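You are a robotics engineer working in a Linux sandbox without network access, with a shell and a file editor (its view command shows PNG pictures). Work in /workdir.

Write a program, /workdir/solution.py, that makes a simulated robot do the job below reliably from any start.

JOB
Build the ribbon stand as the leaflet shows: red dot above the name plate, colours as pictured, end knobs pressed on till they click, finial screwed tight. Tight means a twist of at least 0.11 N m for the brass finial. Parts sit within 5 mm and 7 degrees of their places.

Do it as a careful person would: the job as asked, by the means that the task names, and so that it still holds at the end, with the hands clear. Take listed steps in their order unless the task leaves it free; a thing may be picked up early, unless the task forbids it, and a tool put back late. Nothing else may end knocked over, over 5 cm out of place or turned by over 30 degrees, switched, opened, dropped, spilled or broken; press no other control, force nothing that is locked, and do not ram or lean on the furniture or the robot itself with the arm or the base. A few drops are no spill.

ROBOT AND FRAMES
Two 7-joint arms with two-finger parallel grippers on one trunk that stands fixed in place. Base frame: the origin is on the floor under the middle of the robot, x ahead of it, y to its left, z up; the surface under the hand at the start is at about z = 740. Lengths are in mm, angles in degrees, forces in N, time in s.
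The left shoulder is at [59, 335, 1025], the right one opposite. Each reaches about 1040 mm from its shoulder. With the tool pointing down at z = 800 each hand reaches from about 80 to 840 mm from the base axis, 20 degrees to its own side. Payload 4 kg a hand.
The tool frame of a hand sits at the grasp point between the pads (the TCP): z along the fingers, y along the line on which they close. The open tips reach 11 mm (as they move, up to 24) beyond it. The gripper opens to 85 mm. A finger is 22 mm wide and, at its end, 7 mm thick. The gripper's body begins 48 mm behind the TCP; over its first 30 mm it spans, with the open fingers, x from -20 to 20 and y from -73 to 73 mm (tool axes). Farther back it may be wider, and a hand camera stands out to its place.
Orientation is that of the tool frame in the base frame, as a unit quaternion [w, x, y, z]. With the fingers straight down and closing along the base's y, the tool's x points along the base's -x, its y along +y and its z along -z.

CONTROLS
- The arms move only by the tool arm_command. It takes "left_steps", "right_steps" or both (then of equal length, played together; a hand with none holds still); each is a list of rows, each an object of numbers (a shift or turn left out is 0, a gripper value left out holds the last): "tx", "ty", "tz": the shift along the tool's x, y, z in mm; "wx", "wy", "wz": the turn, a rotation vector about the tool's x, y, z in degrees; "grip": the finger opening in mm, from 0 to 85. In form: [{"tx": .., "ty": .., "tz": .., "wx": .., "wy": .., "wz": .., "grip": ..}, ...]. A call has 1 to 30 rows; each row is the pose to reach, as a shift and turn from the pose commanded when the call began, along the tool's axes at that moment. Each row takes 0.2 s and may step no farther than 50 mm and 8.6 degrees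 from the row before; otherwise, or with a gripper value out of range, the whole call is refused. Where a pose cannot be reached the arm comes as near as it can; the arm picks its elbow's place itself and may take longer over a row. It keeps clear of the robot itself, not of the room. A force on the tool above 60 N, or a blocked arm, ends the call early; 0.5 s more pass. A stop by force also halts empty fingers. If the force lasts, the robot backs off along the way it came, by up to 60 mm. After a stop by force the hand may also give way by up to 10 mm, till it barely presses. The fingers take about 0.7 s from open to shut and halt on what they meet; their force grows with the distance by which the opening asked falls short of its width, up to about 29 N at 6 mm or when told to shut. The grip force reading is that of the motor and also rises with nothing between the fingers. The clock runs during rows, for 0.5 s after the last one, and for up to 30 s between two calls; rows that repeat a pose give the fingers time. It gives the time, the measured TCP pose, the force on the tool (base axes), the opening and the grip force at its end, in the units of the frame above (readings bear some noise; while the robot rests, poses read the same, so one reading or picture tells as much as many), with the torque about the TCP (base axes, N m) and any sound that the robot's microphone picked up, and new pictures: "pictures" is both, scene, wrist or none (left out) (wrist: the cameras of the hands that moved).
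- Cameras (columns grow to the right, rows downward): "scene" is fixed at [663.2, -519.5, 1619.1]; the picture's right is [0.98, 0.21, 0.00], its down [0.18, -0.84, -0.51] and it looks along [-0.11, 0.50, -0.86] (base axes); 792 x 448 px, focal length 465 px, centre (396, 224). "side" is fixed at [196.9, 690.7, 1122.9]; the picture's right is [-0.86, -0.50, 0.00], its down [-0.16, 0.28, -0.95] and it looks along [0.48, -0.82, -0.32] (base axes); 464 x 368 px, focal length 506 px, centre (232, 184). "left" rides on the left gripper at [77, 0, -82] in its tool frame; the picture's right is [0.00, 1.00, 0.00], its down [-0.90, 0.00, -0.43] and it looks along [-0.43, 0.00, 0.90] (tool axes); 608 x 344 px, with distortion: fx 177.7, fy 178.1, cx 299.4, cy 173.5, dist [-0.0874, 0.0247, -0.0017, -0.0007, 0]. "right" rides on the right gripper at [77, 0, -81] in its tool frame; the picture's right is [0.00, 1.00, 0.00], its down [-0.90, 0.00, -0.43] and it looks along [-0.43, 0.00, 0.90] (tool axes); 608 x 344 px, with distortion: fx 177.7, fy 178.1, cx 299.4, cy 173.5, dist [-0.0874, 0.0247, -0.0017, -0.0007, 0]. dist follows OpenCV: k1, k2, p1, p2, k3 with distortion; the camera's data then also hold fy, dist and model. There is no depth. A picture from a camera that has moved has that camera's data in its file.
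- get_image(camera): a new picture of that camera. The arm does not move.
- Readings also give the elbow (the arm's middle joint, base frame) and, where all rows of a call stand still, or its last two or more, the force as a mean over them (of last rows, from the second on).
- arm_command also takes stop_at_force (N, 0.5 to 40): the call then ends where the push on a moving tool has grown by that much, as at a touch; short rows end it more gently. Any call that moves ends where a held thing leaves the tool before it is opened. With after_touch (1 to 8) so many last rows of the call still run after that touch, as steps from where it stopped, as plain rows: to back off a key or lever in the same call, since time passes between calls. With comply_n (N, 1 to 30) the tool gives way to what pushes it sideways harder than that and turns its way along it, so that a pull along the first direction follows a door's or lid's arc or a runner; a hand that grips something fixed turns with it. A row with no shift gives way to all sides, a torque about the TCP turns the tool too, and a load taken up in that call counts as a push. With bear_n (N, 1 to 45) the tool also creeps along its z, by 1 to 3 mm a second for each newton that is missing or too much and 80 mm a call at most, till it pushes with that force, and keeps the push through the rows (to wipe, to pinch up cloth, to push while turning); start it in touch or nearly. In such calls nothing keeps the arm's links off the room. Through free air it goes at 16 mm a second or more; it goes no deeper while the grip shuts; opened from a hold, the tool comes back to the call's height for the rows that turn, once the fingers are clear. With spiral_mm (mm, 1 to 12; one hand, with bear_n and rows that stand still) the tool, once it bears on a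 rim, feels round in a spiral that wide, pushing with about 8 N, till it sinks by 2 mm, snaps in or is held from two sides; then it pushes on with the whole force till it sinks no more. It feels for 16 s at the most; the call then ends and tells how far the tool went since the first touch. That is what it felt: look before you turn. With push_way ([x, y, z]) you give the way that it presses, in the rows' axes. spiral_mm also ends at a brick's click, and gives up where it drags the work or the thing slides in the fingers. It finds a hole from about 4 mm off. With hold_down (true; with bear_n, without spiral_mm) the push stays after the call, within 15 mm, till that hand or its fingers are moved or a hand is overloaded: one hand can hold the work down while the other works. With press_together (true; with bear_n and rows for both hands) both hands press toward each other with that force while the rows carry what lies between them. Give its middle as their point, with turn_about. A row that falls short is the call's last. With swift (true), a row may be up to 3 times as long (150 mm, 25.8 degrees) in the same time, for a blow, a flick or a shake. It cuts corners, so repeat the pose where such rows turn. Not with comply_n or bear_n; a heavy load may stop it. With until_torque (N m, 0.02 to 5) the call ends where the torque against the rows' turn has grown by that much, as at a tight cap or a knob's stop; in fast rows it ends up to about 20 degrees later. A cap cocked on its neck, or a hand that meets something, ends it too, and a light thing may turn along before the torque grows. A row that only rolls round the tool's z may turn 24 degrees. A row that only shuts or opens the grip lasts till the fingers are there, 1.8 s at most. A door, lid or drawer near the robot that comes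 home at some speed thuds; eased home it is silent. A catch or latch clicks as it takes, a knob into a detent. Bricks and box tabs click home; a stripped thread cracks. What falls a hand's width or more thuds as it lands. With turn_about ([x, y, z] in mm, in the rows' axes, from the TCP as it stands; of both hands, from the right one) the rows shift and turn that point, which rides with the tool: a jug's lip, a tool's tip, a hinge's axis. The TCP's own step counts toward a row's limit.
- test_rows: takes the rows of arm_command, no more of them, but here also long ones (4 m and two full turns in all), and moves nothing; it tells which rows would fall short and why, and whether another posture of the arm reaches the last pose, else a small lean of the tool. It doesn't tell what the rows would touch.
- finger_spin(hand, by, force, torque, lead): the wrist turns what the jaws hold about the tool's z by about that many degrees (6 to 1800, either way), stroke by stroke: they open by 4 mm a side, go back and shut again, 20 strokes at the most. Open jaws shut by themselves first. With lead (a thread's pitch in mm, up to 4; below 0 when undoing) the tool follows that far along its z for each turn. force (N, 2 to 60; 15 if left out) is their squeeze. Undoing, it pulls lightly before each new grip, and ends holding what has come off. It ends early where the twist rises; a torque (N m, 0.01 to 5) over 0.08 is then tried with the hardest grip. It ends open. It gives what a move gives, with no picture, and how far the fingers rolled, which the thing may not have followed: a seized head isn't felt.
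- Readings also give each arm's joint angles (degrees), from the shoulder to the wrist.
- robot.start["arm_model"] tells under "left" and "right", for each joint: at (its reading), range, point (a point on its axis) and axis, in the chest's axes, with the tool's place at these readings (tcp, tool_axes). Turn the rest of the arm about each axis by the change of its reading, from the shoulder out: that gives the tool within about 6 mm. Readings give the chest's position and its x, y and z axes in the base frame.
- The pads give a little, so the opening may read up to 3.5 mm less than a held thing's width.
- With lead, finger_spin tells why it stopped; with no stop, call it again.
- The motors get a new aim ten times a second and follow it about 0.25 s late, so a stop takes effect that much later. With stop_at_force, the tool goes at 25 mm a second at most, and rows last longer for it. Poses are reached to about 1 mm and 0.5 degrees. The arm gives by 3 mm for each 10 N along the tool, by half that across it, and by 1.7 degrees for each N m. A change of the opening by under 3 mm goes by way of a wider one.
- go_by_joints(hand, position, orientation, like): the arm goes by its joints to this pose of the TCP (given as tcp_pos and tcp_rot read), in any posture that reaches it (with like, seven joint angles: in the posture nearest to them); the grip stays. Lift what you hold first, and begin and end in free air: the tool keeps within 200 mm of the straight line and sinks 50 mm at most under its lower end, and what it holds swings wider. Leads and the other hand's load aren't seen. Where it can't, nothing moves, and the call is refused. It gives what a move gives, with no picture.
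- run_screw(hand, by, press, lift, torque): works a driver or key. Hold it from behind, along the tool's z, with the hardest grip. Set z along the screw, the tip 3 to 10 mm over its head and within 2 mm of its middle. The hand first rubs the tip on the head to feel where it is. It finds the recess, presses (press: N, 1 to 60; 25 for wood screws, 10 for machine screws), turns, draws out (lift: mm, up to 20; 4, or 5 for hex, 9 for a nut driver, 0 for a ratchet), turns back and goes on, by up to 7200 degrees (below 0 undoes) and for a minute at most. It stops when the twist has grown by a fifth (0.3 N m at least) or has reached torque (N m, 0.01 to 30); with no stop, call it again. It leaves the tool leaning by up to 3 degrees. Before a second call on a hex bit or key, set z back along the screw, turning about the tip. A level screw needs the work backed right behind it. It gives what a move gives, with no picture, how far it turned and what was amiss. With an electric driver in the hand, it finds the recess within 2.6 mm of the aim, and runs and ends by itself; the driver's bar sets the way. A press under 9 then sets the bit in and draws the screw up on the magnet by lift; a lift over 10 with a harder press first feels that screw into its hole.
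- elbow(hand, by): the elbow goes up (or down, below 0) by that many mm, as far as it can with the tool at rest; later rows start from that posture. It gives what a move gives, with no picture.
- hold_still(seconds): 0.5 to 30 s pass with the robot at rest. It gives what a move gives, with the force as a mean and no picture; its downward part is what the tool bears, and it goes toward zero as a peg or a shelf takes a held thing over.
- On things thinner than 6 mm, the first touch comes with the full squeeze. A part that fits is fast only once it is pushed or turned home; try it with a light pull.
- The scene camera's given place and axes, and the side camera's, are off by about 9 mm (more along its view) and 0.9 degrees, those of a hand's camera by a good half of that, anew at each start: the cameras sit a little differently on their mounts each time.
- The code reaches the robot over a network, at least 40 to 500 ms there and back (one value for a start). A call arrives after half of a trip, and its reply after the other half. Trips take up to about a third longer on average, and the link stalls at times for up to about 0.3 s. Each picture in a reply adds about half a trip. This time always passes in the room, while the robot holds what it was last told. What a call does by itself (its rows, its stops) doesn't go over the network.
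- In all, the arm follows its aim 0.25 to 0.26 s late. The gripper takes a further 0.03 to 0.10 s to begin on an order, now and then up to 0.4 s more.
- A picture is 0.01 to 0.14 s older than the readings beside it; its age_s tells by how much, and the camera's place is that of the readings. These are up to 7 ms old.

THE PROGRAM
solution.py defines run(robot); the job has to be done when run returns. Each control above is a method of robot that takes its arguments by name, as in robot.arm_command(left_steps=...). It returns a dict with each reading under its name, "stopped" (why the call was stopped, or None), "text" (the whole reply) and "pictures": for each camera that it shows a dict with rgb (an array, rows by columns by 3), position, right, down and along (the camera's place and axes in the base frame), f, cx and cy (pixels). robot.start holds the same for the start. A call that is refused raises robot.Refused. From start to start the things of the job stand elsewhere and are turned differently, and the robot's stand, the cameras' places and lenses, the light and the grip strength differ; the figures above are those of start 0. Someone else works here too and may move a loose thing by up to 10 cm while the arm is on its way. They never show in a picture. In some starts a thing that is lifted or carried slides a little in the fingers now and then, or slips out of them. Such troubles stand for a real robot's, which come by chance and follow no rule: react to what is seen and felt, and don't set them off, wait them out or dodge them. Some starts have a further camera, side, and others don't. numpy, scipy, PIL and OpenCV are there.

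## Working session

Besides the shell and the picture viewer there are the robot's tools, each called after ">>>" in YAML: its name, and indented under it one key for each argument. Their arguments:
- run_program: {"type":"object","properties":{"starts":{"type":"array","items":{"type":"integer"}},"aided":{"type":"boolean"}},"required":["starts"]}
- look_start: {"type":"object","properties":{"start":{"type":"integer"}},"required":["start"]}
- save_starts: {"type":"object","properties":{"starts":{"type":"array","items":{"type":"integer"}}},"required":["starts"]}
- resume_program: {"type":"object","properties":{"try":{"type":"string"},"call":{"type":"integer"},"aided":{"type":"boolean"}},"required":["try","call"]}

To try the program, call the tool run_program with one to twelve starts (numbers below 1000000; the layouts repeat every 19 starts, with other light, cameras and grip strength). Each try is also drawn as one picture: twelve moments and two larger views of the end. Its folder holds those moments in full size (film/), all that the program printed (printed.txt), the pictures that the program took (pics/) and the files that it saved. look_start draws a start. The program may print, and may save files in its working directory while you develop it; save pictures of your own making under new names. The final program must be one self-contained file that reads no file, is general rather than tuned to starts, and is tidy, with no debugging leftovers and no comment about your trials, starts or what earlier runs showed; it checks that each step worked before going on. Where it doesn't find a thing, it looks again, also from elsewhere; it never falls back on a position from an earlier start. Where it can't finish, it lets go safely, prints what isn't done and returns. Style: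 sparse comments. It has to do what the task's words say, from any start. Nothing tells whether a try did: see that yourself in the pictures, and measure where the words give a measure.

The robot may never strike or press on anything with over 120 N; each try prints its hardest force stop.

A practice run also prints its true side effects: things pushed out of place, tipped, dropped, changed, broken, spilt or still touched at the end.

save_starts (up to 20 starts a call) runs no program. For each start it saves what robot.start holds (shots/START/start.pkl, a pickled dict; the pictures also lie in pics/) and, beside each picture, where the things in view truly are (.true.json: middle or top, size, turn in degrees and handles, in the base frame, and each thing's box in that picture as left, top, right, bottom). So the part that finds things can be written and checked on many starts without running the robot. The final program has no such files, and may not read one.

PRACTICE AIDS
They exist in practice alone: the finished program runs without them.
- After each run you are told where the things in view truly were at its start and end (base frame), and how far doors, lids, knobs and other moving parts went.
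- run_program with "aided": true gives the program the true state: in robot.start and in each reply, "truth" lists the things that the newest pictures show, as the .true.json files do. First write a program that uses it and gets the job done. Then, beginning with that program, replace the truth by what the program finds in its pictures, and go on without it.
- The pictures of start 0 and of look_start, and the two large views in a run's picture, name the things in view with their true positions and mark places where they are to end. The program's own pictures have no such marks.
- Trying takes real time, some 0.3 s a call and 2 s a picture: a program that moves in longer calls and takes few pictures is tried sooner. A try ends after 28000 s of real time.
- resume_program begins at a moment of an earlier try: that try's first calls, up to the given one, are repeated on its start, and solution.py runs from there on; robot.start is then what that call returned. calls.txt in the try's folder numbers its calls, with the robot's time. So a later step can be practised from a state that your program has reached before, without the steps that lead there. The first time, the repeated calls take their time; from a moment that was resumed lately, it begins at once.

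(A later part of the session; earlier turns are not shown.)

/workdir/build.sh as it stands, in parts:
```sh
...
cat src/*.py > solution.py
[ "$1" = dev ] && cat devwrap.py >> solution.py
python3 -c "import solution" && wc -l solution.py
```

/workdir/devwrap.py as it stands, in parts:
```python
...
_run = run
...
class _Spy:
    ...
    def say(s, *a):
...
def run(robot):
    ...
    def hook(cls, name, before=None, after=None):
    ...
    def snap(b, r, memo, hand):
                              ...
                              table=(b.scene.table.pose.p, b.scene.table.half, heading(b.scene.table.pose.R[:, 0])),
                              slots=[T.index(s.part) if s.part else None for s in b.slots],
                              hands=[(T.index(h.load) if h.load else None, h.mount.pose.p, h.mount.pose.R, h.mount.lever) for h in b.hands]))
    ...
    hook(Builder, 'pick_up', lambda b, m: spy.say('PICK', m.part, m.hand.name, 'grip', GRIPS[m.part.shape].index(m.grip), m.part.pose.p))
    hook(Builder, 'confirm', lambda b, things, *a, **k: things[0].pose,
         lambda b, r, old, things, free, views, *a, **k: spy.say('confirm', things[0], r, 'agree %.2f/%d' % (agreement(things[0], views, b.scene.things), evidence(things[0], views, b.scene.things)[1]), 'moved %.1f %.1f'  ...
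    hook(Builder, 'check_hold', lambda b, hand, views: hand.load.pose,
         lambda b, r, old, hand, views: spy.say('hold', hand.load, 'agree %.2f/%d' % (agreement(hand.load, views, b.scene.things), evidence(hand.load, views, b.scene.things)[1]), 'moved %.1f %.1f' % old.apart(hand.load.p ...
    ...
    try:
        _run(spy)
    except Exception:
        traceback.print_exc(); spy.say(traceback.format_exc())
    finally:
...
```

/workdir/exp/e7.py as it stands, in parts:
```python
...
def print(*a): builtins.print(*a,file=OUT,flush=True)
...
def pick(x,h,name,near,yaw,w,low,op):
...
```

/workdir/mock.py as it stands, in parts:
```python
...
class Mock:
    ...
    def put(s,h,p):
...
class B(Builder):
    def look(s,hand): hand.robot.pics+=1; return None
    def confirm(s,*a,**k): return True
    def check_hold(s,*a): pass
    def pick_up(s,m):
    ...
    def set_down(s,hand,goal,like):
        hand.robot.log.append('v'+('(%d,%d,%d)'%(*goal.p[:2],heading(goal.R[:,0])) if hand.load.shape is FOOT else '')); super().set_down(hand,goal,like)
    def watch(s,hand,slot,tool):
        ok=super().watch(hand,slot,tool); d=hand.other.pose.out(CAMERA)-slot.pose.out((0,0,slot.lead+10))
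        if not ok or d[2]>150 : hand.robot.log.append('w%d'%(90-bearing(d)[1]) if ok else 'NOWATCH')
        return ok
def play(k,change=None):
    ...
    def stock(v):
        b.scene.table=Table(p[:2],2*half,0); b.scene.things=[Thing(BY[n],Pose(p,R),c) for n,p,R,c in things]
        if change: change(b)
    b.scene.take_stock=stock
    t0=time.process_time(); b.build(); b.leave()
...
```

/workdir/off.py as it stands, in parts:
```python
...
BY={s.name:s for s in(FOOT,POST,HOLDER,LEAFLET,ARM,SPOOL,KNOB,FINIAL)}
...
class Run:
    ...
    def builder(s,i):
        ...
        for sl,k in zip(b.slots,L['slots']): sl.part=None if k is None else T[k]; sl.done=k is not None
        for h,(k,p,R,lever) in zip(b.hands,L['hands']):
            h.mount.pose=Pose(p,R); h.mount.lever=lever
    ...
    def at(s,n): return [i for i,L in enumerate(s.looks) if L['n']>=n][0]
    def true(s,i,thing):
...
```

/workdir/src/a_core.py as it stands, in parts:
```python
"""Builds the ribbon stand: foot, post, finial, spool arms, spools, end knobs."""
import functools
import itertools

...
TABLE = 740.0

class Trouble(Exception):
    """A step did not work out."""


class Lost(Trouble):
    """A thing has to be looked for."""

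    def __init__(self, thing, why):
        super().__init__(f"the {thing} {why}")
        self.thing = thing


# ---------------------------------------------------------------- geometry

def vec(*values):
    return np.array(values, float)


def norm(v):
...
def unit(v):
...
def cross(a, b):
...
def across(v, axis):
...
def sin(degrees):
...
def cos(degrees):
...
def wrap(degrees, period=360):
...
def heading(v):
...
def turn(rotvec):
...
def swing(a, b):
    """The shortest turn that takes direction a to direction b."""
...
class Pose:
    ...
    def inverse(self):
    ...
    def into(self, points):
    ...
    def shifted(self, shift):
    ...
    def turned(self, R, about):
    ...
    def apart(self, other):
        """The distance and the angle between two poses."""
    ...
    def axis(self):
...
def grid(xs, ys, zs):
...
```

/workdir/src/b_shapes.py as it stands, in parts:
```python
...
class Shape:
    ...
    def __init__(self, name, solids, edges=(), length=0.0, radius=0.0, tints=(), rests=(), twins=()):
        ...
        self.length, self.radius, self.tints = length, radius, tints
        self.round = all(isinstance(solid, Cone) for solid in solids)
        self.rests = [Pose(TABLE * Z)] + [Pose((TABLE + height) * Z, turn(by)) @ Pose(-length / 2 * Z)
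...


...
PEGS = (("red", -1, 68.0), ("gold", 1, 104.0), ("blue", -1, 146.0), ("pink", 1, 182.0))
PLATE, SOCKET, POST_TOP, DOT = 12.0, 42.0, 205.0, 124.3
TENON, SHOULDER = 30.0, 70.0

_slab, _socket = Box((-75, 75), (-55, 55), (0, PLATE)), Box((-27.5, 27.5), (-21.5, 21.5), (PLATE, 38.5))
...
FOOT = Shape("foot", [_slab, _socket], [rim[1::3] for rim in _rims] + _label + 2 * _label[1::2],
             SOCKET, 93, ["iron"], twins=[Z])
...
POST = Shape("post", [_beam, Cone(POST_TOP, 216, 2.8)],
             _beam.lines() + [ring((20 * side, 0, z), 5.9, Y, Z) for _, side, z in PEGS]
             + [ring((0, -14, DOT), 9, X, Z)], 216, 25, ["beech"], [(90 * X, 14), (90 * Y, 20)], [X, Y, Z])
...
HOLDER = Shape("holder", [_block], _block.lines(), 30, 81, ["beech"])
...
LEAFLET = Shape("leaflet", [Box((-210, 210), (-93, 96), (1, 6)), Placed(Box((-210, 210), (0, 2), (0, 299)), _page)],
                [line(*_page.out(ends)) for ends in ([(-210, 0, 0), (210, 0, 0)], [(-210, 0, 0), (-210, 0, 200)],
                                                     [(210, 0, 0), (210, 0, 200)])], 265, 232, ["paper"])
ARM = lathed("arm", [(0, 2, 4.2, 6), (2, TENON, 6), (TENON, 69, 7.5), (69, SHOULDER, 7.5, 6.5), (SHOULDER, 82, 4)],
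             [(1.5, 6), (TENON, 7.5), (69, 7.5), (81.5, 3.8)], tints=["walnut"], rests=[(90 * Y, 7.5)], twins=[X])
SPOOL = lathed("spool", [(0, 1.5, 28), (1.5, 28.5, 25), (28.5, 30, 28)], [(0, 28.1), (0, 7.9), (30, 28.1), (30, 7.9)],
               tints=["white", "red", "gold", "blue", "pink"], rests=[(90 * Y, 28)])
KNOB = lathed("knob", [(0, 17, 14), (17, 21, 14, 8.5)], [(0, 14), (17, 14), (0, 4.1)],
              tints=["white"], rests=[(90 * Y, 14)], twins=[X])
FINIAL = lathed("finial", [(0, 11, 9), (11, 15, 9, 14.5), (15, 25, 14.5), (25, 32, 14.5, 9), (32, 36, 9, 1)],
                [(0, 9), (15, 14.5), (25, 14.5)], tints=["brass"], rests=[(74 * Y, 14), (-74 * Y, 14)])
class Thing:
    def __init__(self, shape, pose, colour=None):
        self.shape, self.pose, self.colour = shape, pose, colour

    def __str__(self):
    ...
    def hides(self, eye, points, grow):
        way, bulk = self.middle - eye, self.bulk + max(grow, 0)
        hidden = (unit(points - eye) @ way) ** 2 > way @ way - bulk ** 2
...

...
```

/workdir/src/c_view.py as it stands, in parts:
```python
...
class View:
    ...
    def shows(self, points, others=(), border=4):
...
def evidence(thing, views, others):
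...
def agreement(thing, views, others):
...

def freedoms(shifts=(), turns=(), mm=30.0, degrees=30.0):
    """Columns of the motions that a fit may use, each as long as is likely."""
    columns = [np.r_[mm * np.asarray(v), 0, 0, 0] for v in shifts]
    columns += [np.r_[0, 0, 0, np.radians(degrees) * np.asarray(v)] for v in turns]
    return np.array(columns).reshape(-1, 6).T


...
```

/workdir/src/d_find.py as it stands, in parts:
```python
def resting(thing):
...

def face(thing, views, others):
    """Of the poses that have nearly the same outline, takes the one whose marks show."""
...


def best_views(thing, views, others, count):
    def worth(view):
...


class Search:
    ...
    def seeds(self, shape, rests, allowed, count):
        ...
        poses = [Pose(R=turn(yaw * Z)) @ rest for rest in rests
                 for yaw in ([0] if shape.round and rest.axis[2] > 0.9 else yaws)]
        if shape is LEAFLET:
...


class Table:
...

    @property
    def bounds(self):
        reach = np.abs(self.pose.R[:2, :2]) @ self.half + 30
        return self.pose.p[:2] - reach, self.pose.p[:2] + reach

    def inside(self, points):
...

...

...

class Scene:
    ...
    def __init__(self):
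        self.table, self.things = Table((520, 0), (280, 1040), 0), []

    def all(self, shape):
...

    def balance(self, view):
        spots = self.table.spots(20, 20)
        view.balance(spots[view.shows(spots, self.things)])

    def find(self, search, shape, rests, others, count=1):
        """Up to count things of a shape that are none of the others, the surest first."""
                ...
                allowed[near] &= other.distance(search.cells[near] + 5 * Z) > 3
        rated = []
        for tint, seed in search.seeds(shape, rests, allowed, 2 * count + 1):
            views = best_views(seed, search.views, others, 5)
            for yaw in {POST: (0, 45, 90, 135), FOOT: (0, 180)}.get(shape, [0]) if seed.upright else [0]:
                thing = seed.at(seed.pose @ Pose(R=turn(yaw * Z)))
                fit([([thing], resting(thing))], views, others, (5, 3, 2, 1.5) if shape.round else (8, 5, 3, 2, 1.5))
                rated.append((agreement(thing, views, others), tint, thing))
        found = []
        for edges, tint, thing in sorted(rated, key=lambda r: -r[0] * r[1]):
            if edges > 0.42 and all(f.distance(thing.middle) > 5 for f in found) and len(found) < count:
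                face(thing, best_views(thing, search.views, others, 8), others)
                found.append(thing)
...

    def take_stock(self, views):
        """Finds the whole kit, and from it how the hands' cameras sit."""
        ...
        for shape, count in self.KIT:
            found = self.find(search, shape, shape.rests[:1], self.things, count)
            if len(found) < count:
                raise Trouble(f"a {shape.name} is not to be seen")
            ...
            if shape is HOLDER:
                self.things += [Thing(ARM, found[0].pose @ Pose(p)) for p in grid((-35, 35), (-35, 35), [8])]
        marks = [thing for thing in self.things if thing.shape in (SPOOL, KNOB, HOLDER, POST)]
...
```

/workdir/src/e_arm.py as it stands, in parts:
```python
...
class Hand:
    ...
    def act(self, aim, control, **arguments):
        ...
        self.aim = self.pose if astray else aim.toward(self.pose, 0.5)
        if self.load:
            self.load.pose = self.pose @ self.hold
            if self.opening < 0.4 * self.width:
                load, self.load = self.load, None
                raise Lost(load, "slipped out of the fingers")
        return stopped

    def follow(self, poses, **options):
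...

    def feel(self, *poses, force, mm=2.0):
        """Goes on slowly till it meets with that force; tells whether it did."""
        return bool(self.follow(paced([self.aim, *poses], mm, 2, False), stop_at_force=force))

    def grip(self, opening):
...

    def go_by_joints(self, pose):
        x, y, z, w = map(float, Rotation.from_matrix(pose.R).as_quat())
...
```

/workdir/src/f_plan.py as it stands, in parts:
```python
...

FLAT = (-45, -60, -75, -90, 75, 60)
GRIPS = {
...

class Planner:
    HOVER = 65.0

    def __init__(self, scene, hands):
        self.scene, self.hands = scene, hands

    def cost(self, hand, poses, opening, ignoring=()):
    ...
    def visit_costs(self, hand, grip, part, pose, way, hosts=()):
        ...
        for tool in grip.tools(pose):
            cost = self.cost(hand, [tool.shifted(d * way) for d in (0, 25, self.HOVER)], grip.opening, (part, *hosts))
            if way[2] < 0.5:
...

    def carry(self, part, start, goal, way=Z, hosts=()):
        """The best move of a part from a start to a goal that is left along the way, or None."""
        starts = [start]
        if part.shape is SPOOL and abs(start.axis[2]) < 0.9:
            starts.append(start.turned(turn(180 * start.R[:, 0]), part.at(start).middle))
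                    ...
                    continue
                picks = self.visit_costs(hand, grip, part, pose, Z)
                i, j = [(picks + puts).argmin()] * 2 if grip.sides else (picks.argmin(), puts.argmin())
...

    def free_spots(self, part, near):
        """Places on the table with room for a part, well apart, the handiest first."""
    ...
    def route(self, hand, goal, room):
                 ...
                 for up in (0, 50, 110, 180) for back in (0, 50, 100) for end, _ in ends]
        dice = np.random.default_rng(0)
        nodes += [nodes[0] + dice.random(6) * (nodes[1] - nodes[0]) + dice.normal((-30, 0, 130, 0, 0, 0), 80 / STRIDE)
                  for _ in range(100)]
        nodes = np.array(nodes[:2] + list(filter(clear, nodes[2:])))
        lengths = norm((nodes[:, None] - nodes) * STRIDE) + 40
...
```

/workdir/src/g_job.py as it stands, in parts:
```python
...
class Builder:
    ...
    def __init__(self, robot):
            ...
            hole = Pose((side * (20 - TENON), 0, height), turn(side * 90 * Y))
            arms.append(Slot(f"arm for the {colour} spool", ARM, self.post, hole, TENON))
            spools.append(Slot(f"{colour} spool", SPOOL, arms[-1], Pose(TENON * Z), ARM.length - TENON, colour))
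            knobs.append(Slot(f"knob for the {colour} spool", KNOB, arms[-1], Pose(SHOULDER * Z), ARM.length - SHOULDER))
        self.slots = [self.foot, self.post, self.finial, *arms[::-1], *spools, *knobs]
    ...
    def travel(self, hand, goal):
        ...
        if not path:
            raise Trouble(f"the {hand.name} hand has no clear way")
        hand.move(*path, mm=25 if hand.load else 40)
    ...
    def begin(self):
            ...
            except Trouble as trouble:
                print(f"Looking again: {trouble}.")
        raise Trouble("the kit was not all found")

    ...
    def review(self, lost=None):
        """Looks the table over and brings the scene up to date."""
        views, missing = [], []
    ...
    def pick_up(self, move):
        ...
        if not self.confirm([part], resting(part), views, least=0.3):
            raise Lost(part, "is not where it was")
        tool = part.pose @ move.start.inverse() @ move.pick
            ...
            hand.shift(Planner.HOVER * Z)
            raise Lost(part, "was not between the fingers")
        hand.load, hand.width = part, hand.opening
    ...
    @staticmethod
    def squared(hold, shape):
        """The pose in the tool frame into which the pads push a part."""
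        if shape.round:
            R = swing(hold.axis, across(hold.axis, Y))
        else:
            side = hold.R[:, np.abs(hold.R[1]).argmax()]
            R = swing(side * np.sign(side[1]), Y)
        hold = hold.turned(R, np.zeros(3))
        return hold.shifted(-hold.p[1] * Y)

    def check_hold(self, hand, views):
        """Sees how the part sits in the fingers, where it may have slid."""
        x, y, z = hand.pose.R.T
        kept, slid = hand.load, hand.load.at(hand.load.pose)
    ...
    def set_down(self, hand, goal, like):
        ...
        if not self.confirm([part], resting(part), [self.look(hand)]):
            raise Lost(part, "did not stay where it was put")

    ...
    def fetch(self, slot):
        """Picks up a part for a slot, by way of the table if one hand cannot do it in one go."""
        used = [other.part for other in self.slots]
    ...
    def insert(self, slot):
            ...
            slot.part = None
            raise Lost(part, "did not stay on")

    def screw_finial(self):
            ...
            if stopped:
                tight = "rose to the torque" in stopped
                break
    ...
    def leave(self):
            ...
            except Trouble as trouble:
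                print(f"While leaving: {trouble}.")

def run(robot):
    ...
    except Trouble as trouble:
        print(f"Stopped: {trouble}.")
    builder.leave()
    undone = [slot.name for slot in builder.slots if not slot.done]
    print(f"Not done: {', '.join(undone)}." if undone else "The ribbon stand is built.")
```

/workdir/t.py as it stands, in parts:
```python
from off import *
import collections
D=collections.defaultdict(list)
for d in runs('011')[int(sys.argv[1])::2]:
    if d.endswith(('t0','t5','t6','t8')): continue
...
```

```bash
cd /workdir && cp -r src exp/src011 && python3 - <<'E'
def sub(f,a,b):
    s=open(f).read(); assert s.count(a)==1,(f,a,s.count(a)); open(f,'w').write(s.replace(a,b))
def between(f,a,b,new):
    s=open(f).read(); i=s.index(a); j=s.index(b,i); open(f,'w').write(s[:i]+new+s[j:])
open('ed.py','w').write('''def sub(f,a,b):
    f='/workdir/'+f; s=open(f).read(); assert s.count(a)==1,(f,a,s.count(a)); open(f,'w').write(s.replace(a,b))
def between(f,a,b,new):
    f='/workdir/'+f; s=open(f).read(); i=s.index(a); j=s.index(b,i); open(f,'w').write(s[:i]+new+s[j:])
''')
sub('src/a_core.py','import functools\n','import collections\nimport functools\n')
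sub('src/b_shapes.py','''    def __init__(self, shape, pose, colour=None):
        self.shape, self.pose, self.colour = shape, pose, colour
''','''    def __init__(self, shape, pose, colour=None, host=None):
        self.shape, self.pose, self.colour, self.host = shape, pose, colour, host
''')
sub('src/b_shapes.py','rests=[(90 * Y, 14)], twins=[X])','rests=[(90 * Y, 14), (180 * Y, 10.5)], twins=[X])')
sub('src/c_view.py','''def freedoms(shifts=(), turns=(), mm=30.0, degrees=30.0):
    """Columns of the motions that a fit may use, each as long as is likely."""
    columns = [np.r_[mm * np.asarray(v), 0, 0, 0] for v in shifts]
    columns += [np.r_[0, 0, 0, np.radians(degrees) * np.asarray(v)] for v in turns]
''','''def merit(thing, views, others):
    return np.dot(evidence(thing, views, others), (1, -0.4))


def freedoms(shifts=(), turns=(), mm=30.0, degrees=30.0, lever=(0, 0, 0)):
    """Columns of the motions that a fit may use, each as long as is likely."""
    columns = [np.r_[mm * v, 0, 0, 0] for v in shifts]
    columns += [np.radians(degrees) * np.r_[cross(v, lever), v] for v in turns]
''')
between('src/d_find.py','def face(','def best_views','''def likeliest(options, views, others, reaches):
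    for option in options:
        fit([([option], resting(option))], views, others, reaches)
    return max(options, key=lambda option: merit(option, views, others))


def settle(seed, rests, views, others):
    """Of the ways in which a thing can lie at the seed's place, the one that the views bear out best."""
    shape = seed.shape
    if shape in (SPOOL, KNOB, FINIAL):
        poses = [Pose(R=turn(yaw * Z)) @ rest for rest in rests
                 for yaw in ([0] if abs(rest.axis[2]) > 0.9 else range(0, 180, 30))]
    elif seed.upright:
        poses = [seed.pose @ Pose(R=turn(yaw * Z)) for yaw in {POST: (0, 45, 90, 135), FOOT: (0, 180)}.get(shape, [0])]
    else:
        poses = [Pose(R=turn((heading(seed.pose.axis) - heading(rest.axis)) * Z)) @ rest for rest in rests[1:]]
    slabs = [(other.pose, other.shape.solids[0]) for other in others if other.shape in (FOOT, HOLDER, LEAFLET)]
    floor = max([2 * slab.half[2] for pose, slab in slabs
                 if np.all(np.abs(pose.into(seed.middle) - slab.middle)[:2] < slab.half[:2])], default=0)
    options = [seed.at(pose.shifted(across(seed.middle - seed.at(pose).middle, Z) + floor * Z)) for pose in poses]
    best = likeliest(options, best_views(seed, views, others, 5), others,
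                     (5, 3, 2, 1.5) if shape.bulk < 50 else (8, 5, 3, 2, 1.5))
    twins = [best.at(best.pose @ twin) for twin in [Pose()] + shape.twins]
    twins = [twin for twin in twins if twin.pose.axis[2] > min(rest.axis[2] for rest in rests) - 0.5]
    return likeliest(twins, best_views(best, views, others, 8), others, (4, 3, 2, 1.5))


''')
sub('src/b_shapes.py','''        self.round = all(''','''        self.bulk = np.hypot(length / 2, radius)
        self.round = all(''')
sub('src/b_shapes.py','''    @property
    def bulk(self):
        return np.hypot(self.shape.length / 2, self.shape.radius)

''','')
import re
for f in ('src/b_shapes.py','src/d_find.py'):
    s=open(f).read(); s=re.sub(r'\b(thing|other)\.bulk',r'\1.shape.bulk',s).replace('eye, self.bulk +','eye, self.shape.bulk +'); open(f,'w').write(s)
sub('src/d_find.py','if shape.round and rest.axis[2] > 0.9 else','if shape.round and abs(rest.axis[2]) > 0.9 else')
sub('src/d_find.py','''        self.table, self.things = Table((520, 0), (280, 1040), 0), []
''','''        self.table, self.things, self.missing = Table((520, 0), (280, 1040), 0), [], []
''')
sub('src/d_find.py','''    def balance(self, view):
        spots''','''    def loose(self):
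        return [thing for thing in self.things if thing.host is None]

    def riders(self, thing):
        """A thing and all that it carries."""
        return [thing] + [rider for other in self.things if other.host is thing for rider in self.riders(other)]

    def lose(self, thing):
        for rider in self.riders(thing):
            rider.host = None
            self.things.remove(rider)
            self.missing.append(rider)

    def confirm(self, thing, free, views, reaches=(5, 3, 2, 1.5)):
        """Refits a thing with its riders; if they are not there, leaves them and says so."""
        things = self.riders(thing)
        before = [rider.pose for rider in things]
        fit([(things, free)], views, self.things, reaches)
        hits, count = np.sum([evidence(rider, views, self.things) for rider in things], 0)
        if hits > 0.33 * max(count, 20):
            return True
        for rider, pose in zip(things, before):
            rider.pose = pose
        return False

    def gone(self, thing, views):
        """Whether the views show a thing's place well, and no such thing there."""
        trial, others = thing.at(thing.pose), self.besides(thing)
        fit([([trial], freedoms((X, Y, Z), (), 2))], views, others, (3, 2, 1.5))
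        hits, count = evidence(trial, views, others)
        return count > 50 and hits < 0.2 * count

    def balance(self, view):
        spots''')
between('src/d_find.py','        rated = []\n        for tint, seed','    def take_stock','''        rated = []
        for tint, seed in search.seeds(shape, rests, allowed, 2 * count + 1):
            thing = settle(seed, rests, search.views, others)
            rated.append((agreement(thing, best_views(thing, search.views, others, 5), others), tint, thing))
        found = []
        for edges, tint, thing in sorted(rated, key=lambda rating: -rating[0] * rating[1]):
            if edges > least and all(other.distance(thing.middle) > 3 for other in found + others):
                found.append(thing)
        return found[:count]

''')
sub('src/d_find.py','def find(self, search, shape, rests, others, count=1):','def find(self, search, shape, rests, others, count, least):')
sub('src/d_find.py','shape.rests[:1], self.things, count)\n','shape.rests[:1], self.things, count, 0.38)\n')
sub('src/d_find.py','''[Thing(ARM, found[0].pose @ Pose(p)) for p in grid((-35, 35), (-35, 35), [8])]''','''[Thing(ARM, found[0].pose @ Pose(p), host=found[0])
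                                for p in grid((-35, 35), (-35, 35), [8])]''')
# arms
sub('src/e_arm.py','''    def feel(self, *poses, force, mm=2.0):
        """Goes on slowly till it meets with that force; tells whether it did."""
        return bool(self.follow(paced([self.aim, *poses], mm, 2, False), stop_at_force=force))
''','''    def feel(self, pose, force, mm, **options):
        """Goes on slowly till it meets with that force; tells whether it did."""
        mm = max(mm, norm(pose.p - self.aim.p) / 29)
        return bool(self.follow(paced([self.aim, pose], mm, 2, False), stop_at_force=force, **options))

    def slide(self, by, force):
        """Feels its way straight on, giving way to the sides."""
        return self.feel(self.aim.shifted(by), force, 1.5, comply_n=1)

    def wiggle(self, way):
        """Circles while it bears lightly along the way, then gives way to what pushes from the side."""
        aside = 2.3 * swing(Z, way)[:, 0]
        poses = [self.aim.shifted(turn(phase * way) @ aside) for phase in range(0, 1080, 45)]
        self.follow(poses + 4 * [self.aim], bear_n=3, push_way=(way @ self.aim.R).tolist())
        self.shift(np.clip(0.35 * across(self.force, way), -2, 2) - way)
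''')
sub('src/f_plan.py','''        self.scene, self.hands = scene, hands
''','''        self.scene, self.hands, self.dice = scene, hands, np.random.default_rng(0)
''')
between('src/f_plan.py','        dice = np','        nodes = np.array(nodes[:2]','''        nodes += [nodes[0] + self.dice.random(6) * (nodes[1] - nodes[0])
                  + self.dice.normal((-30, 0, 130, 0, 0, 0), 80 / STRIDE) for _ in range(100)]
''')
sub('src/f_plan.py','''    def carry(self, part, start, goal, way=Z, hosts=()):
        """The best move of a part from a start to a goal that is left along the way, or None."""
        starts = [start]
        if part.shape is SPOOL and abs(start.axis[2]) < 0.9:''','''    def carry(self, part, start, goal, way=Z, hosts=()):
        """The best move of a part from a start to a goal that is left along the way, or None."""
        starts = [start]
        if part.shape is SPOOL and abs(start.axis[2]) < 0.9 and start is not goal:''')
sub('src/f_plan.py','picks = self.visit_costs(hand, grip, part, pose, Z)','picks = puts if start is goal else self.visit_costs(hand, grip, part, pose, Z)')
E
cat > src/g_handle.py <<'E'
# ---------------------------------------------------------------- looking about and handling

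class Handler:
    SURVEY = ((480, 420, 1060, 90, 20), (500, 180, 1050, 180, 25), (500, 20, 1050, 255, -10),
              (480, 130, 1050, 10, 10), (480, 200, 1050, 90, 50))

    def __init__(self, robot):
        readings = dict(robot.start)
        self.hands = [Hand(robot, readings, name) for name in ("left", "right")]
        self.hands[0].other, self.hands[1].other = self.hands[::-1]
        self.scene = Scene()
        self.planner = Planner(self.scene, self.hands)

    def travel(self, hand, goal):
        if max(hand.pose.apart(goal)) < 4:
            return
        hand.raise_elbow()
        path = self.planner.route(hand, goal, 30) or self.planner.route(hand, goal, 12)
        if not path:
            raise Trouble(f"the {hand.name} hand has no clear way")
        hand.move(*path, mm=25 if hand.load else 40)

    def park(self, hand):
        self.travel(hand, hand.station(*PARK))

    def look(self, hand):
        view = hand.look()
        self.scene.balance(view)
        return view

    def look_from(self, hand, pose):
        self.travel(hand, pose)
        if hand.opening < 80:
            hand.grip(85)
        return self.look(hand)

    def survey(self, stations, shift):
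        views = []
        for hand in self.hands:
            self.park(hand.other)
            views += [self.look_from(hand, hand.station(*station).shifted(shift)) for station in stations]
        return views

    def close_views(self, target, sides, up):
        """Looks at a place from these sides, from about so many degrees above it."""
        hand = self.hands[bool(target[1] < 0)]
        self.park(hand.other)
        views = []
        for side in sides:
            ways = [distance * turn((side + aside) * Z) @ vec(cos(up + higher), 0, sin(up + higher))
                    for higher, distance in ((0, 200), (15, 240), (25, 380)) for aside in (0, 25, -25)]
            pose = self.planner.vantage(hand, target, ways)
            if pose:
                views.append(self.look_from(hand, pose))
        return views

    def begin(self):
        for hand in self.hands:
            hand.shift(max(PARK[2] - hand.pose.p[2], 0) * Z, 40)
        for hand in sorted(self.hands, key=lambda hand: -abs(hand.pose.p[1])):
            hand.go_by_joints(hand.station(*PARK))
        for shift in ((0, 0, 0), (40, 0, 10), (-40, 0, 10)):
            self.scene.things = []
            try:
                return self.scene.take_stock(self.survey(self.SURVEY, shift))
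            except Trouble as trouble:
                print(f"Looking again: {trouble}.")
        raise Trouble("the kit was not all found")

    def refind(self, thing, views):
        """Searches the table for a thing that is no longer where it was; tells whether it is found."""
        scene, shape = self.scene, thing.shape
        riders = scene.riders(thing)
        others = scene.besides(*riders)
        search = Search(views, [other for other in others if other.shape not in (FOOT, HOLDER)], *scene.table.bounds)
        for found in scene.find(search, shape, shape.rests, others, 2, 0.25 if shape.round else 0.38):
            if shape.round:
                close = self.close_views(found.middle, (100, 180, 260), 50)
                found = settle(found, shape.rests, close + views, others)
                if agreement(found, close or views, others) < 0.38:
                    continue
            if shape is HOLDER:
                found.pose.R = turn(wrap(heading((thing.pose.R.T @ found.pose.R)[:, 0]), 90) * Z) @ thing.pose.R
            moved = found.pose @ thing.pose.inverse()
            for rider in riders:
                rider.pose = moved @ rider.pose
            return True
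        return False

    def review(self, suspect):
        """Looks the table over and brings the scene up to date."""
        scene, views = self.scene, []
        shift = self.planner.dice.uniform((-40, -30, 20), (40, 30, 30))
        for stations in (self.SURVEY[1::3], self.SURVEY[:1] + self.SURVEY[2:4]):
            views += self.survey(stations, shift)
            strays = [thing for thing in scene.loose() if not scene.confirm(thing, resting(thing), views, (3, 2, 1.5))
                      or (thing is suspect and thing.shape.round)]
            for thing in strays:
                if thing.shape.round and (thing is suspect or scene.gone(thing, views)):
                    scene.lose(thing)
            strays = [thing for thing in strays if not thing.shape.round and not self.refind(thing, views)]
            for thing in list(scene.missing):
                if self.refind(thing, views):
                    scene.missing.remove(thing)
                    scene.things.append(thing)
            if not strays and not scene.missing:
                return

    def check_hold(self, hand, views):
        """Sees how the part sits in the fingers, where it may have slid; tells whether it is seen."""
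        x, y, z = hand.pose.R.T
        part, others = hand.load, self.scene.besides(hand.load)
        fit([([part], freedoms((x, z), (y,), 0.3, 0.4))], views, others, (2, 1.5))
        for slides in ([(0, 0, 0)], grid((-7, 0, 7), (0, 8), (-15, 0, 15))):
            trials = [part.at(part.pose.turned(turn(by * y), hand.pose.p).shifted(aside * x + out * z))
                      for aside, out, by in slides]
            for trial in trials:
                fit([([trial], freedoms((x, z), (y,), 3, 4))], views, others, (9, 6, 4, 3, 2, 1.5))
            best = max(trials, key=lambda trial: merit(trial, views, others))
            if agreement(best, views, others) > agreement(part, views, others) + 0.06:
                part.pose = best.pose
            if agreement(part, views, others) > 0.33:
                hand.hold = hand.pose.inverse() @ part.pose
                return True
        part.pose = hand.pose @ hand.hold
        return False

    def grasp(self, hand, part, grip, tool, way):
        """Goes in against the way and shuts the fingers on the part."""
        hand.move(tool.shifted(45 * way), mm=15)
        if not hand.feel(tool, 6 if way[2] > 0.5 else 4, 4.5):
            hand.grip(0)
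            if -4.5 < hand.opening - grip.width < 3:
                hand.load, hand.width, part.host = part, hand.opening, None
                hand.hold = squared(hand.pose.inverse() @ part.pose, part.shape)
                return
            hand.grip(grip.opening)
        hand.move(tool.shifted(HOVER * way), mm=15)
        raise Lost(part, "was not between the fingers")

    def pick_up(self, move):
        hand, part, scene = move.hand, move.part, self.scene
        self.park(hand.other)
        hand.grip(move.grip.opening)
        self.travel(hand, move.pick.shifted(HOVER * Z))
        part.pose, body = move.start, part.host or part
        for _ in range(4):
            before, views = part.middle, [self.look(hand)]
            if not scene.confirm(body, resting(body), views):
                raise Lost(body, "is not where it was")
            if norm(part.middle - before) < 2.5:
                break
        for other in scene.loose():
            if norm(other.middle - part.middle) < 200 and scene.gone(other, views):
                raise Lost(other, "is not where it was")
        self.grasp(hand, part, move.grip, part.pose @ move.start.inverse() @ move.pick, Z)
        tool = hand.aim
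        if hand.follow(paced([tool, tool.shifted(HOVER * Z)], 8, 7)):
            hand.feel(tool, 10, 4.5)
            hand.let_go(move.grip.opening)
            hand.shift(HOVER * Z)
            raise Lost(part, "could not be lifted")

    def set_down(self, hand, goal, like):
        """Puts the held part down; tells whether the place was free."""
        part = hand.load
        self.travel(hand, hand.tool_for(goal, like).shifted(HOVER * Z))
        self.check_hold(hand, [self.look(hand)])
        tool = hand.tool_for(goal, like)
        hand.move(tool.shifted(45 * Z), mm=10)
        if not hand.feel(tool.shifted(6 * Z), 8, 4.5):
            hand.feel(tool.shifted(-10 * Z), 4, 1.2)
        if part.pose.p[2] - goal.p[2] > 9:
            hand.shift(50 * Z)
            return False
        hand.let_go(hand.width + 24)
        part.pose = goal
        hand.shift(HOVER * Z)
        if not self.scene.confirm(part, resting(part), [self.look(hand)]):
            raise Lost(part, "did not stay where it was put")
        return True

    def shift_part(self, move):
        self.pick_up(move)
        if not self.set_down(move.hand, move.goal, move.put):
            raise Trouble(f"something is in the way of the {move.part}")

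    def put_aside(self, hand):
        """Sets the held part down in a free place or, failing that, on what is below it."""
        part = hand.load
        self.park(hand.other)
        tried = []
        for goal in self.planner.stopovers(part, part.middle):
            if len(tried) < 3 and all(norm(goal.p - place) > 50 for place in tried):
                tool = self.planner.put_tool(hand, goal)
                if tool and self.set_down(hand, goal, tool):
                    return
                tried += [goal.p] * bool(tool)
        hand.feel(hand.aim.shifted((TABLE - hand.aim.p[2]) * Z), 4, 4.5)
        hand.let_go(hand.width + 24)
        hand.shift(HOVER * Z)
        raise Lost(part, "had to be put down where it was")


E
cat > src/h_job.py <<'E'
# ---------------------------------------------------------------- the job

class Slot:
    """A part's seat on its host; the part slides in by lead, and stays by itself within safe of the seat."""

    def __init__(self, name, shape, host, seat, lead=0.0, safe=0.0, colour=None):
        self.name, self.shape, self.host, self.seat = name, shape, host, seat
        self.lead, self.safe, self.colour = lead, safe, colour
        self.part, self.fast, self.done = None, False, False

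    @property
    def pose(self):
        """The seat on the host as that was last seen."""
        return self.host.part.pose @ self.seat

    @property
    def place(self):
        """The seat as the leaflet has it."""
        return self.host.place @ self.seat if self.host else self.part.pose

    @property
    def thread(self):
        return THREAD if self.shape is FINIAL and not self.fast else 0.0

    @property
    def at_rest(self):
        if self.shape is ARM:
            return self.pose @ Pose().turned(turn(PLAY * self.seat.axis[0] * Y), TENON / 2 * Z)
        return self.pose @ Pose(self.thread * Z)

    @property
    def rock(self):
        """How far the post, loose in its socket, gives way to a push here."""
        return sin(PLAY) * (self.place.p[2] - TABLE - PLATE) * norm(self.place.axis[:2])

    def in_line(self, out):
        """The part's pose on its way in, so far out from the seat; it allows for half of the post's rocking."""
        place = self.place
        R = turn(PLAY / 2 * cross(place.axis, Z)) @ place.R
        mouth = self.pose.out(self.lead * Z) + 0.6 * (self.shape is ARM) * Z
        return Pose(mouth + (out - self.lead) * R[:, 2], R)

    def out(self, part):
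        return (part.pose.p - self.place.p) @ self.place.axis


class Builder(Handler):
    def __init__(self, robot):
        super().__init__(robot)
        self.foot = Slot("foot", FOOT, None, None)
        self.post = Slot("post", POST, self.foot, Pose(PLATE * Z), SOCKET - PLATE, 15)
        self.finial = Slot("finial", FINIAL, self.post, Pose(POST_TOP * Z), POST.length - POST_TOP, 8)
        arms, spools, knobs = [], [], []
        for colour, side, height in PEGS:
            hole = Pose((side * (20 - TENON), 0, height), turn(side * 90 * Y))
            arms.append(Slot(f"arm for the {colour} spool", ARM, self.post, hole, TENON, 20))
            spools.append(Slot(f"{colour} spool", SPOOL, arms[-1], Pose(35 * Z), ARM.length - 35, 15, colour))
            knobs.append(Slot(f"knob for the {colour} spool", KNOB, arms[-1], Pose(SHOULDER * Z),
                              ARM.length - SHOULDER, 6))
        self.slots = [self.foot, self.post, self.finial, *arms[::-1], *spools, *knobs]

    # ---- watching the stand

    def front(self):
        """The level direction from the stand's broad side toward the robot."""
        side = self.foot.part.pose.R[:, 1]
        return -np.sign(side[0]) * side

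    def watch(self, hand, slot, tool):
        """Brings the free hand's camera to where it sees the slot from the side; gives the hands that see it."""
        ways = [distance * (cos(up) * turn(hand.side * aside * Z) @ self.front() + sin(up) * Z)
                for up, aside, distance in ((25, 0, 210), (25, 18, 210), (38, 0, 220), (38, 18, 220), (38, 10, 270),
                                            (50, 15, 250), (38, 35, 250), (55, 35, 290))]
        pose = self.planner.vantage(hand.other, slot.in_line(slot.lead + 10).p, ways,
                                    np.vstack([hand.balls(), hand.balls(tool, 85)]))
        if not pose:
            return [hand]
        if hand.other.opening < 80:
            hand.other.grip(85)
        self.travel(hand.other, pose)
        return [hand, hand.other]

    def side_views(self, target):
        return self.close_views(target, heading(self.front()) + vec(-25, 25), 25)

    def check_stand(self, views):
        for slot in self.slots[1:]:
            if slot.part:
                slot.part.pose = slot.at_rest
        if not self.scene.confirm(self.foot.part, freedoms((X, Y), (Z,), 2, 0.5), views):
            raise Lost(self.foot.part, "is not where it was")

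    def check_seat(self, slot, views, outs=(0,)):
        """Fits a part with its riders within its play, from these places along its way in; tells whether it shows."""
        things = self.scene.riders(slot.part)
        others = self.scene.besides(*things)
        x, y, z = slot.part.pose.R.T
        play = np.hstack([freedoms((x, y), (x, y), 0.5, 1, 25 * z), freedoms((z,), (), 2)])
        rated = []
        for out in outs:
            trials = [thing.at(thing.pose.shifted(out * z)) for thing in things]
            fit([(trials, play)], views, others, (4, 3, 2, 1.5))
            hits, count = np.sum([evidence(trial, views, others + trials) for trial in trials], 0)
            if hits > 0.28 * max(count, 20):
                rated.append((hits - 0.3 * count, trials))
        if rated:
            for thing, trial in zip(things, max(rated, key=lambda rating: rating[0])[1]):
                thing.pose = trial.pose
        return bool(rated)

    def check_host(self, slot, views):
        """Makes sure that what a part goes onto is all there."""
        self.check_stand(views)
        if slot.host.shape is ARM and not self.check_seat(slot.host, views):
            slot.host.done = False
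        for other in self.slots[1:self.slots.index(slot)]:
            if other is self.post or (other.shape is SPOOL and other.host is slot.host):
                other.done = not self.scene.gone(other.part, views)
            if not other.done:
                raise Trouble(f"the {other.name} is not seen in its place")

    def vacate(self, slot):
        for other in self.slots:
            if other.host is slot:
                self.vacate(other)
        slot.part, slot.fast, slot.done = None, False, False

    def sits(self, slot, views, slack):
        """Whether a part is seen in its seat, and is fast there if it has to be."""
        part = slot.part
        self.check_stand(views)
        if not self.check_seat(slot, views, np.arange(-5 * (slot.shape is SPOOL), slot.safe + 1, 5)):
            self.scene.lose(part)
            self.vacate(slot)
            raise Lost(part, "did not stay on")
        return abs(slot.out(part)) < slack and (slot.fast or slot.shape not in (FINIAL, KNOB))

    def inspect(self):
        """Looks the finished stand over; tells whether all is well."""
        views = self.side_views(self.post.pose.out(DOT * Z))
        for slot in self.slots:
            if slot.shape in (FINIAL, SPOOL, KNOB):
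                self.check_stand(views)
                slot.done = self.check_seat(slot, views, (-5, 0, 5)) and abs(slot.out(slot.part)) < 3.5
        return all(slot.done for slot in self.slots)

    # ---- the steps

    def place_foot(self):
        foot = self.scene.one(FOOT)
        for pose in self.planner.site():
            if pose is foot.pose:
                break
            move = self.planner.carry(foot, foot.pose, pose)
            if move:
                self.shift_part(move)
                break
        self.foot.part = foot

    def fetch(self, slot):
        """Picks up a part for a slot, by way of the table if one hand cannot do it in one go."""
        used = [other.part for other in self.slots]
        hosts = [slot.host.part] if slot.host.shape is ARM else []
        parts = [part for part in self.scene.all(slot.shape) if part not in used and part.colour == slot.colour]
        if not parts:
            raise Trouble("no such part is to be seen")
        shoulder = SHOULDER_JOINT * (1, np.sign(slot.pose.axis[1]), 1)
        parts.sort(key=lambda part: norm(part.middle - shoulder) - norm(part.middle - shoulder * (1, -1, 1)) / 2)
        for _ in range(3):
            moves = (self.planner.carry(part, part.pose, slot.place, slot.place.axis, hosts) for part in parts)
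            move = next(filter(None, moves), None)
            if move:
                self.pick_up(move)
                return move
            move = next(filter(None, (self.planner.relay(part, slot.place, hosts) for part in parts)), None)
            if not move:
                break
            self.shift_part(move)
        raise Trouble("no hand can bring it")

    def push_home(self, hand, slot):
        """Slides the held part in, gently, since the stand tips; tells whether it would now stay by itself."""
        way = slot.in_line(0).axis
        end = 0 if slot.shape is SPOOL else slot.thread - slot.rock
        hand.sounds = ""
        for attempt, force in enumerate((4, 4, 5)):
            if attempt:
                hand.wiggle(-way)
            hand.slide((end - slot.out(hand.load) - (0.5 if slot.shape is SPOOL else 8)) * way, force)
            slot.fast = slot.fast or (slot.shape is KNOB and ("snap" in hand.sounds or "click" in hand.sounds))
            if slot.fast or (slot.shape is not KNOB and slot.out(hand.load) - end < 2.5):
                return True
        return slot.out(hand.load) - end < slot.safe

    def release(self, move, slot):
        move.hand.let_go(move.grip.opening)
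        slot.part, move.part.host, move.part.pose = move.part, slot.host.part, slot.at_rest
        move.hand.shift(HOVER * slot.place.axis, 10)

    def offer(self, hand, slot, like):
        """Tries to slide the held part in; tells whether it has to be let go there."""
        try:
            hand.move(*[hand.tool_for(slot.in_line(slot.lead + gap), like) for gap in (18, 5)], mm=8)
            return self.push_home(hand, slot) \
                or hand.slide((slot.lead + 15 - slot.out(hand.load)) * slot.place.axis, 3)
        except Lost:
            return True

    def mount(self, slot):
        """Brings a part to its slot and leaves it there; gives views of it."""
        move = self.fetch(slot)
        hand = move.hand
        off_axis = across(move.put.out(CAMERA) - slot.place.p, slot.place.axis)
        peek = -unit(off_axis) * 35 * (norm(off_axis) < 50)
        waiting = hand.tool_for(slot.in_line(slot.lead + 25), move.put).shifted(peek)
        self.travel(hand, waiting)
        eyes = self.watch(hand, slot, move.put)
        for _ in range(3):
            views = [self.look(eye) for eye in eyes]
            hand.check_load()
            self.check_host(slot, views)
            if not self.check_hold(hand, views):
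                raise Trouble("it is not seen in the fingers")
            if self.offer(hand, slot, move.put):
                self.release(move, slot)
                return [self.look(eye) for eye in eyes]
            hand.move(waiting, mm=10)
        raise Trouble("it does not go on")

    def press_again(self, slot):
        part, way = slot.part, slot.place.axis
        move = self.planner.carry(part, part.pose, part.pose, way, [slot.host.part] if slot.host.shape is ARM else [])
        if not move:
            raise Trouble("no hand can get at it")
        hand = move.hand
        self.park(hand.other)
        self.travel(hand, move.put.shifted(HOVER * way))
        hand.grip(move.grip.opening)
        self.grasp(hand, part, move.grip, move.put, way)
        try:
            if slot.shape is ARM:
                hand.move(hand.tool_for(slot.in_line(slot.out(part)), hand.aim))
            self.push_home(hand, slot)
        finally:
            self.release(move, slot)

    def screw_finial(self):
        finial, grip = self.finial.part, GRIPS[FINIAL][0]
        seat = self.finial.in_line(self.finial.out(finial))
        options = [(cost + np.dot(hand.pose.apart(tool), (1 / 300, 1 / 200)), hand, tool) for hand in self.hands
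                   for cost, tool in zip(self.planner.visit_costs(hand, grip, finial, seat, Z), grip.tools(seat))]
        _, hand, tool = min(options, key=lambda option: option[0])
        self.park(hand.other)
        self.travel(hand, tool.shifted(HOVER * Z))
        hand.grip(grip.opening)
        stopped = None
        if not hand.feel(tool, 6, 4.5):
            if self.finial.fast:
                self.finial.fast = False
                hand.spin(-180)
            stopped = next(filter(None, (hand.spin(720, torque=0.2) for _ in range(5))), None)
        self.finial.fast = "rose to the torque" in (stopped or "")
        hand.grip(grip.opening)
        hand.shift(HOVER * Z, 10)

    def do(self, slot):
        if slot is self.foot:
            return self.place_foot()
        views = self.side_views(slot.part.middle) if slot.part else self.mount(slot)
        slacks = [4, 3.2, 2.5]
        while not self.sits(slot, views, slacks.pop()):
            if not slacks:
                raise Trouble("it does not go home")
            if slot is self.finial:
                self.screw_finial()
            else:
                self.press_again(slot)
            views = self.side_views(slot.part.middle)

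    def next_slot(self):
        return next((slot for slot in self.slots if not slot.done), None)

    def build(self):
        self.begin()
        tries, trouble = collections.Counter(), None
        while max(tries.values(), default=0) < 8:
            slot = self.next_slot()
            tries[slot] += 1
            try:
                if trouble:
                    self.recover(trouble)
                    trouble = None
                if slot:
                    self.do(slot)
                    slot.done = True
                elif self.inspect():
                    return
            except Trouble as new:
                trouble = new
                print(f"At the {slot.name if slot else 'last look'}: {trouble}.")

    def recover(self, trouble):
        if isinstance(trouble, Dropped):
            self.scene.lose(trouble.thing)
        for hand in self.hands:
            if hand.load:
                self.put_aside(hand)
        self.review(trouble.thing)

    def leave(self):
        for hand in sorted(self.hands, key=lambda hand: not hand.load):
            for _ in range(3):
                try:
                    if hand.load:
                        self.put_aside(hand)
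                    self.park(hand)
                    break
                except Trouble as trouble:
                    print(f"While leaving: {trouble}.")


def run(robot):
    builder = Builder(robot)
    try:
        builder.build()
    except Trouble as trouble:
        print(f"Stopped: {trouble}.")
    finally:
        builder.leave()
    undone = [slot.name for slot in builder.slots if not slot.done]
    print(f"Not done: {', '.join(undone)}." if undone else "The ribbon stand is built.")
E
rm src/g_job.py; python3 - <<'E'
from ed import *
between('src/a_core.py','class Trouble','# ---','''class Trouble(Exception):
    """A step did not work out."""
    thing = None


class Lost(Trouble):
    """A thing has to be looked for."""

    def __init__(self, thing, why):
        super().__init__(f"the {thing} {why}")
        self.thing = thing


class Dropped(Lost):
    """A thing has fallen."""


''')
sub('src/b_shapes.py','TENON, SHOULDER = 30.0, 70.0\n','TENON, SHOULDER, THREAD = 30.0, 70.0, 6.0\nPLAY = 1.9  # degrees by which the post rocks in the foot, and an arm in the post\n')
sub('src/e_arm.py','''        if self.load:
            self.load.pose = self.pose @ self.hold
            if self.opening < 0.4 * self.width:
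                load, self.load = self.load, None
                raise Lost(load, "slipped out of the fingers")
        return stopped
''','''        self.check_load()
        return stopped

    def check_load(self):
        if self.load:
            self.load.pose = self.pose @ self.hold
            if self.opening < 0.4 * self.width:
                load, self.load = self.load, None
                raise Dropped(load, "slipped out of the fingers")

    def tool_for(self, goal, like):
        """The tool pose nearest to like that brings the held part to the goal."""
        if not self.load.shape.round:
            return goal @ self.hold.inverse()
        R = swing(like.R @ self.hold.axis, goal.axis) @ like.R
        return Pose(goal.p - R @ self.hold.p, R)
''')
sub('src/e_arm.py','''    def go_by_joints(''','''    def spin(self, by, **options):
        return self.act(self.aim, "finger_spin", hand=self.name, by=by, force=20, lead=1 if by > 0 else -1, **options)

    def go_by_joints(''')
sub('src/f_plan.py','''class Planner:
    HOVER = 65.0

''','''def squared(hold, shape):
    """The pose in the tool frame into which the pads push a part."""
    if shape.round:
        R = swing(hold.axis, across(hold.axis, Y))
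    else:
        side = hold.R[:, np.abs(hold.R[1]).argmax()]
        R = swing(side * np.sign(side[1]), Y)
    hold = hold.turned(R, np.zeros(3))
    return hold.shifted(-hold.p[1] * Y)


class Planner:
''')
sub('src/f_plan.py','self.HOVER','HOVER')
sub('src/f_plan.py','FLAT = (','HOVER = 65.0\nFLAT = (')
sub('src/f_plan.py','''    def free_spots(''','''    def put_tool(self, hand, goal):
        """The best tool pose in which to set the held part down at a goal, or None."""
        tools = [goal @ Pose(R=turn(roll * Z)) @ hand.hold.inverse()
                 for roll in (range(0, 360, 15) if hand.load.shape.round else [0])]
        costs = [self.cost(hand, [tool.shifted(2 * Z), tool.shifted(HOVER * Z)], min(hand.width + 24, 85), [hand.load])
                 for tool in tools]
        return tools[np.argmin(costs)] if min(costs) < np.inf else None

    def free_spots(''')
# dev tools
sub('devwrap.py',"slots=[T.index(s.part)","hosts=[T.index(t.host) if t.host else None for t in T], fast=[s.fast for s in b.slots], missing=[(t.shape.name, t.pose.p, t.pose.R, t.colour) for t in b.scene.missing], slots=[T.index(s.part)")
between('devwrap.py',"    hook(Builder, 'confirm'","    hook(Builder, 'check_hold'",'''    hook(Scene, 'confirm', lambda S, t, *a, **k: t.pose,
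         lambda S, r, old, t, free, views, *a, **k: (not r or len(views) < 4) and spy.say('confirm', t, r, 'agree %.2f/%d' % (agreement(t, views, S.things), evidence(t, views, S.things)[1]), 'moved %.1f %.1f' % old.apart(t.pose), spy.true(t)))
    hook(Builder, 'check_seat', after=lambda b, r, m, slot, views, *a: spy.say('seat', slot.name, r, 'agree %.2f/%d' % (agreement(slot.part, views, b.scene.things), evidence(slot.part, views, b.scene.things)[1]), 'out %.1f' % slot.out(slot.part), spy.true(slot.part)))
    hook(Builder, 'refind', after=lambda b, r, m, t, views: spy.say('REFIND', t, r, t.middle, t.pose.axis, spy.true(t)))
    hook(Builder, 'press_again', lambda b, slot: spy.say('AGAIN', slot.name))
''')
sub('devwrap.py',"    try:\n        _run(spy)\n","    try:\n        _run(spy)\n")
sub('off.py',"        for h,(k,p,R,lever)",'''        if 'hosts' in L:
            for t,k in zip(T,L['hosts']): t.host=None if k is None else T[k]
            for sl,f in zip(b.slots,L['fast']): sl.fast=f
            b.scene.missing=[Thing(BY[n],Pose(p,R),c) for n,p,R,c in L['missing']]
        else:
            for sl in b.slots[1:]:
                if sl.part: sl.part.host=sl.host.part; sl.fast=True
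            for t in T:
                if t.shape is ARM and b.scene.one(HOLDER).distance(t.pose.p)<0: t.host=b.scene.one(HOLDER)
        for h,(k,p,R,lever)''')
sub('mock.py','''    def confirm(s,*a,**k): return True
    def check_hold(s,*a): pass''','''    def check_seat(s,*a): return True
    def check_hold(s,*a): return True''')
sub('mock.py',"; super().set_down(hand,goal,like)","; return super().set_down(hand,goal,like)")
sub('mock.py',"        if not ok or d[2]>150 : hand.robot.log.append('w%d'%(90-bearing(d)[1]) if ok else 'NOWATCH')","        if len(ok)<2 or d[2]>150 : hand.robot.log.append('w%d'%(90-bearing(d)[1]) if len(ok)>1 else 'NOWATCH')")
sub('mock.py',"        if change: change(b)\n","        for t in b.scene.all(ARM): t.host=b.scene.one(HOLDER)\n        if change: change(b)\n    b.scene.confirm=lambda *a:True; b.scene.gone=lambda *a:False\n")
E
sh build.sh dev; python3 mock.py 0 0 7 12 | cut -c1-250
```

```text
1821 solution.py
0 OK cpu 11 sim 773 calls 242 pics 87 Rfo3 v(597,-40,-90) Lpo0 Rfi0 Rar0 Lar0 Rar0 Lar0 Lsp0 Rsp0 Lsp0 Rsp0 Lkn0 Rkn0 Lkn0 Rkn0
7 OK cpu 13 sim 766 calls 240 pics 87 Lfo0 v(581,112,-90) Lpo0 Rfi1 Rar0 Lar0 Rar0 Lar0 Lsp0 Rsp0 Lsp0 Rsp0 Lkn0 Rkn0 Lkn0 Rkn0
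At the finial: the left hand has no clear way.
At the finial: the left hand has no clear way.
At the finial: the right hand has no clear way.
12 OK cpu 19 sim 855 calls 259 pics 93 Lpo0 Rfi0 v Rfi0 Rar0 Lar0 Rar0 Lar0 Lsp1 Rsp0 Lsp0 Rsp0 Lkn0 Rkn0 Lkn0 Rkn0
```

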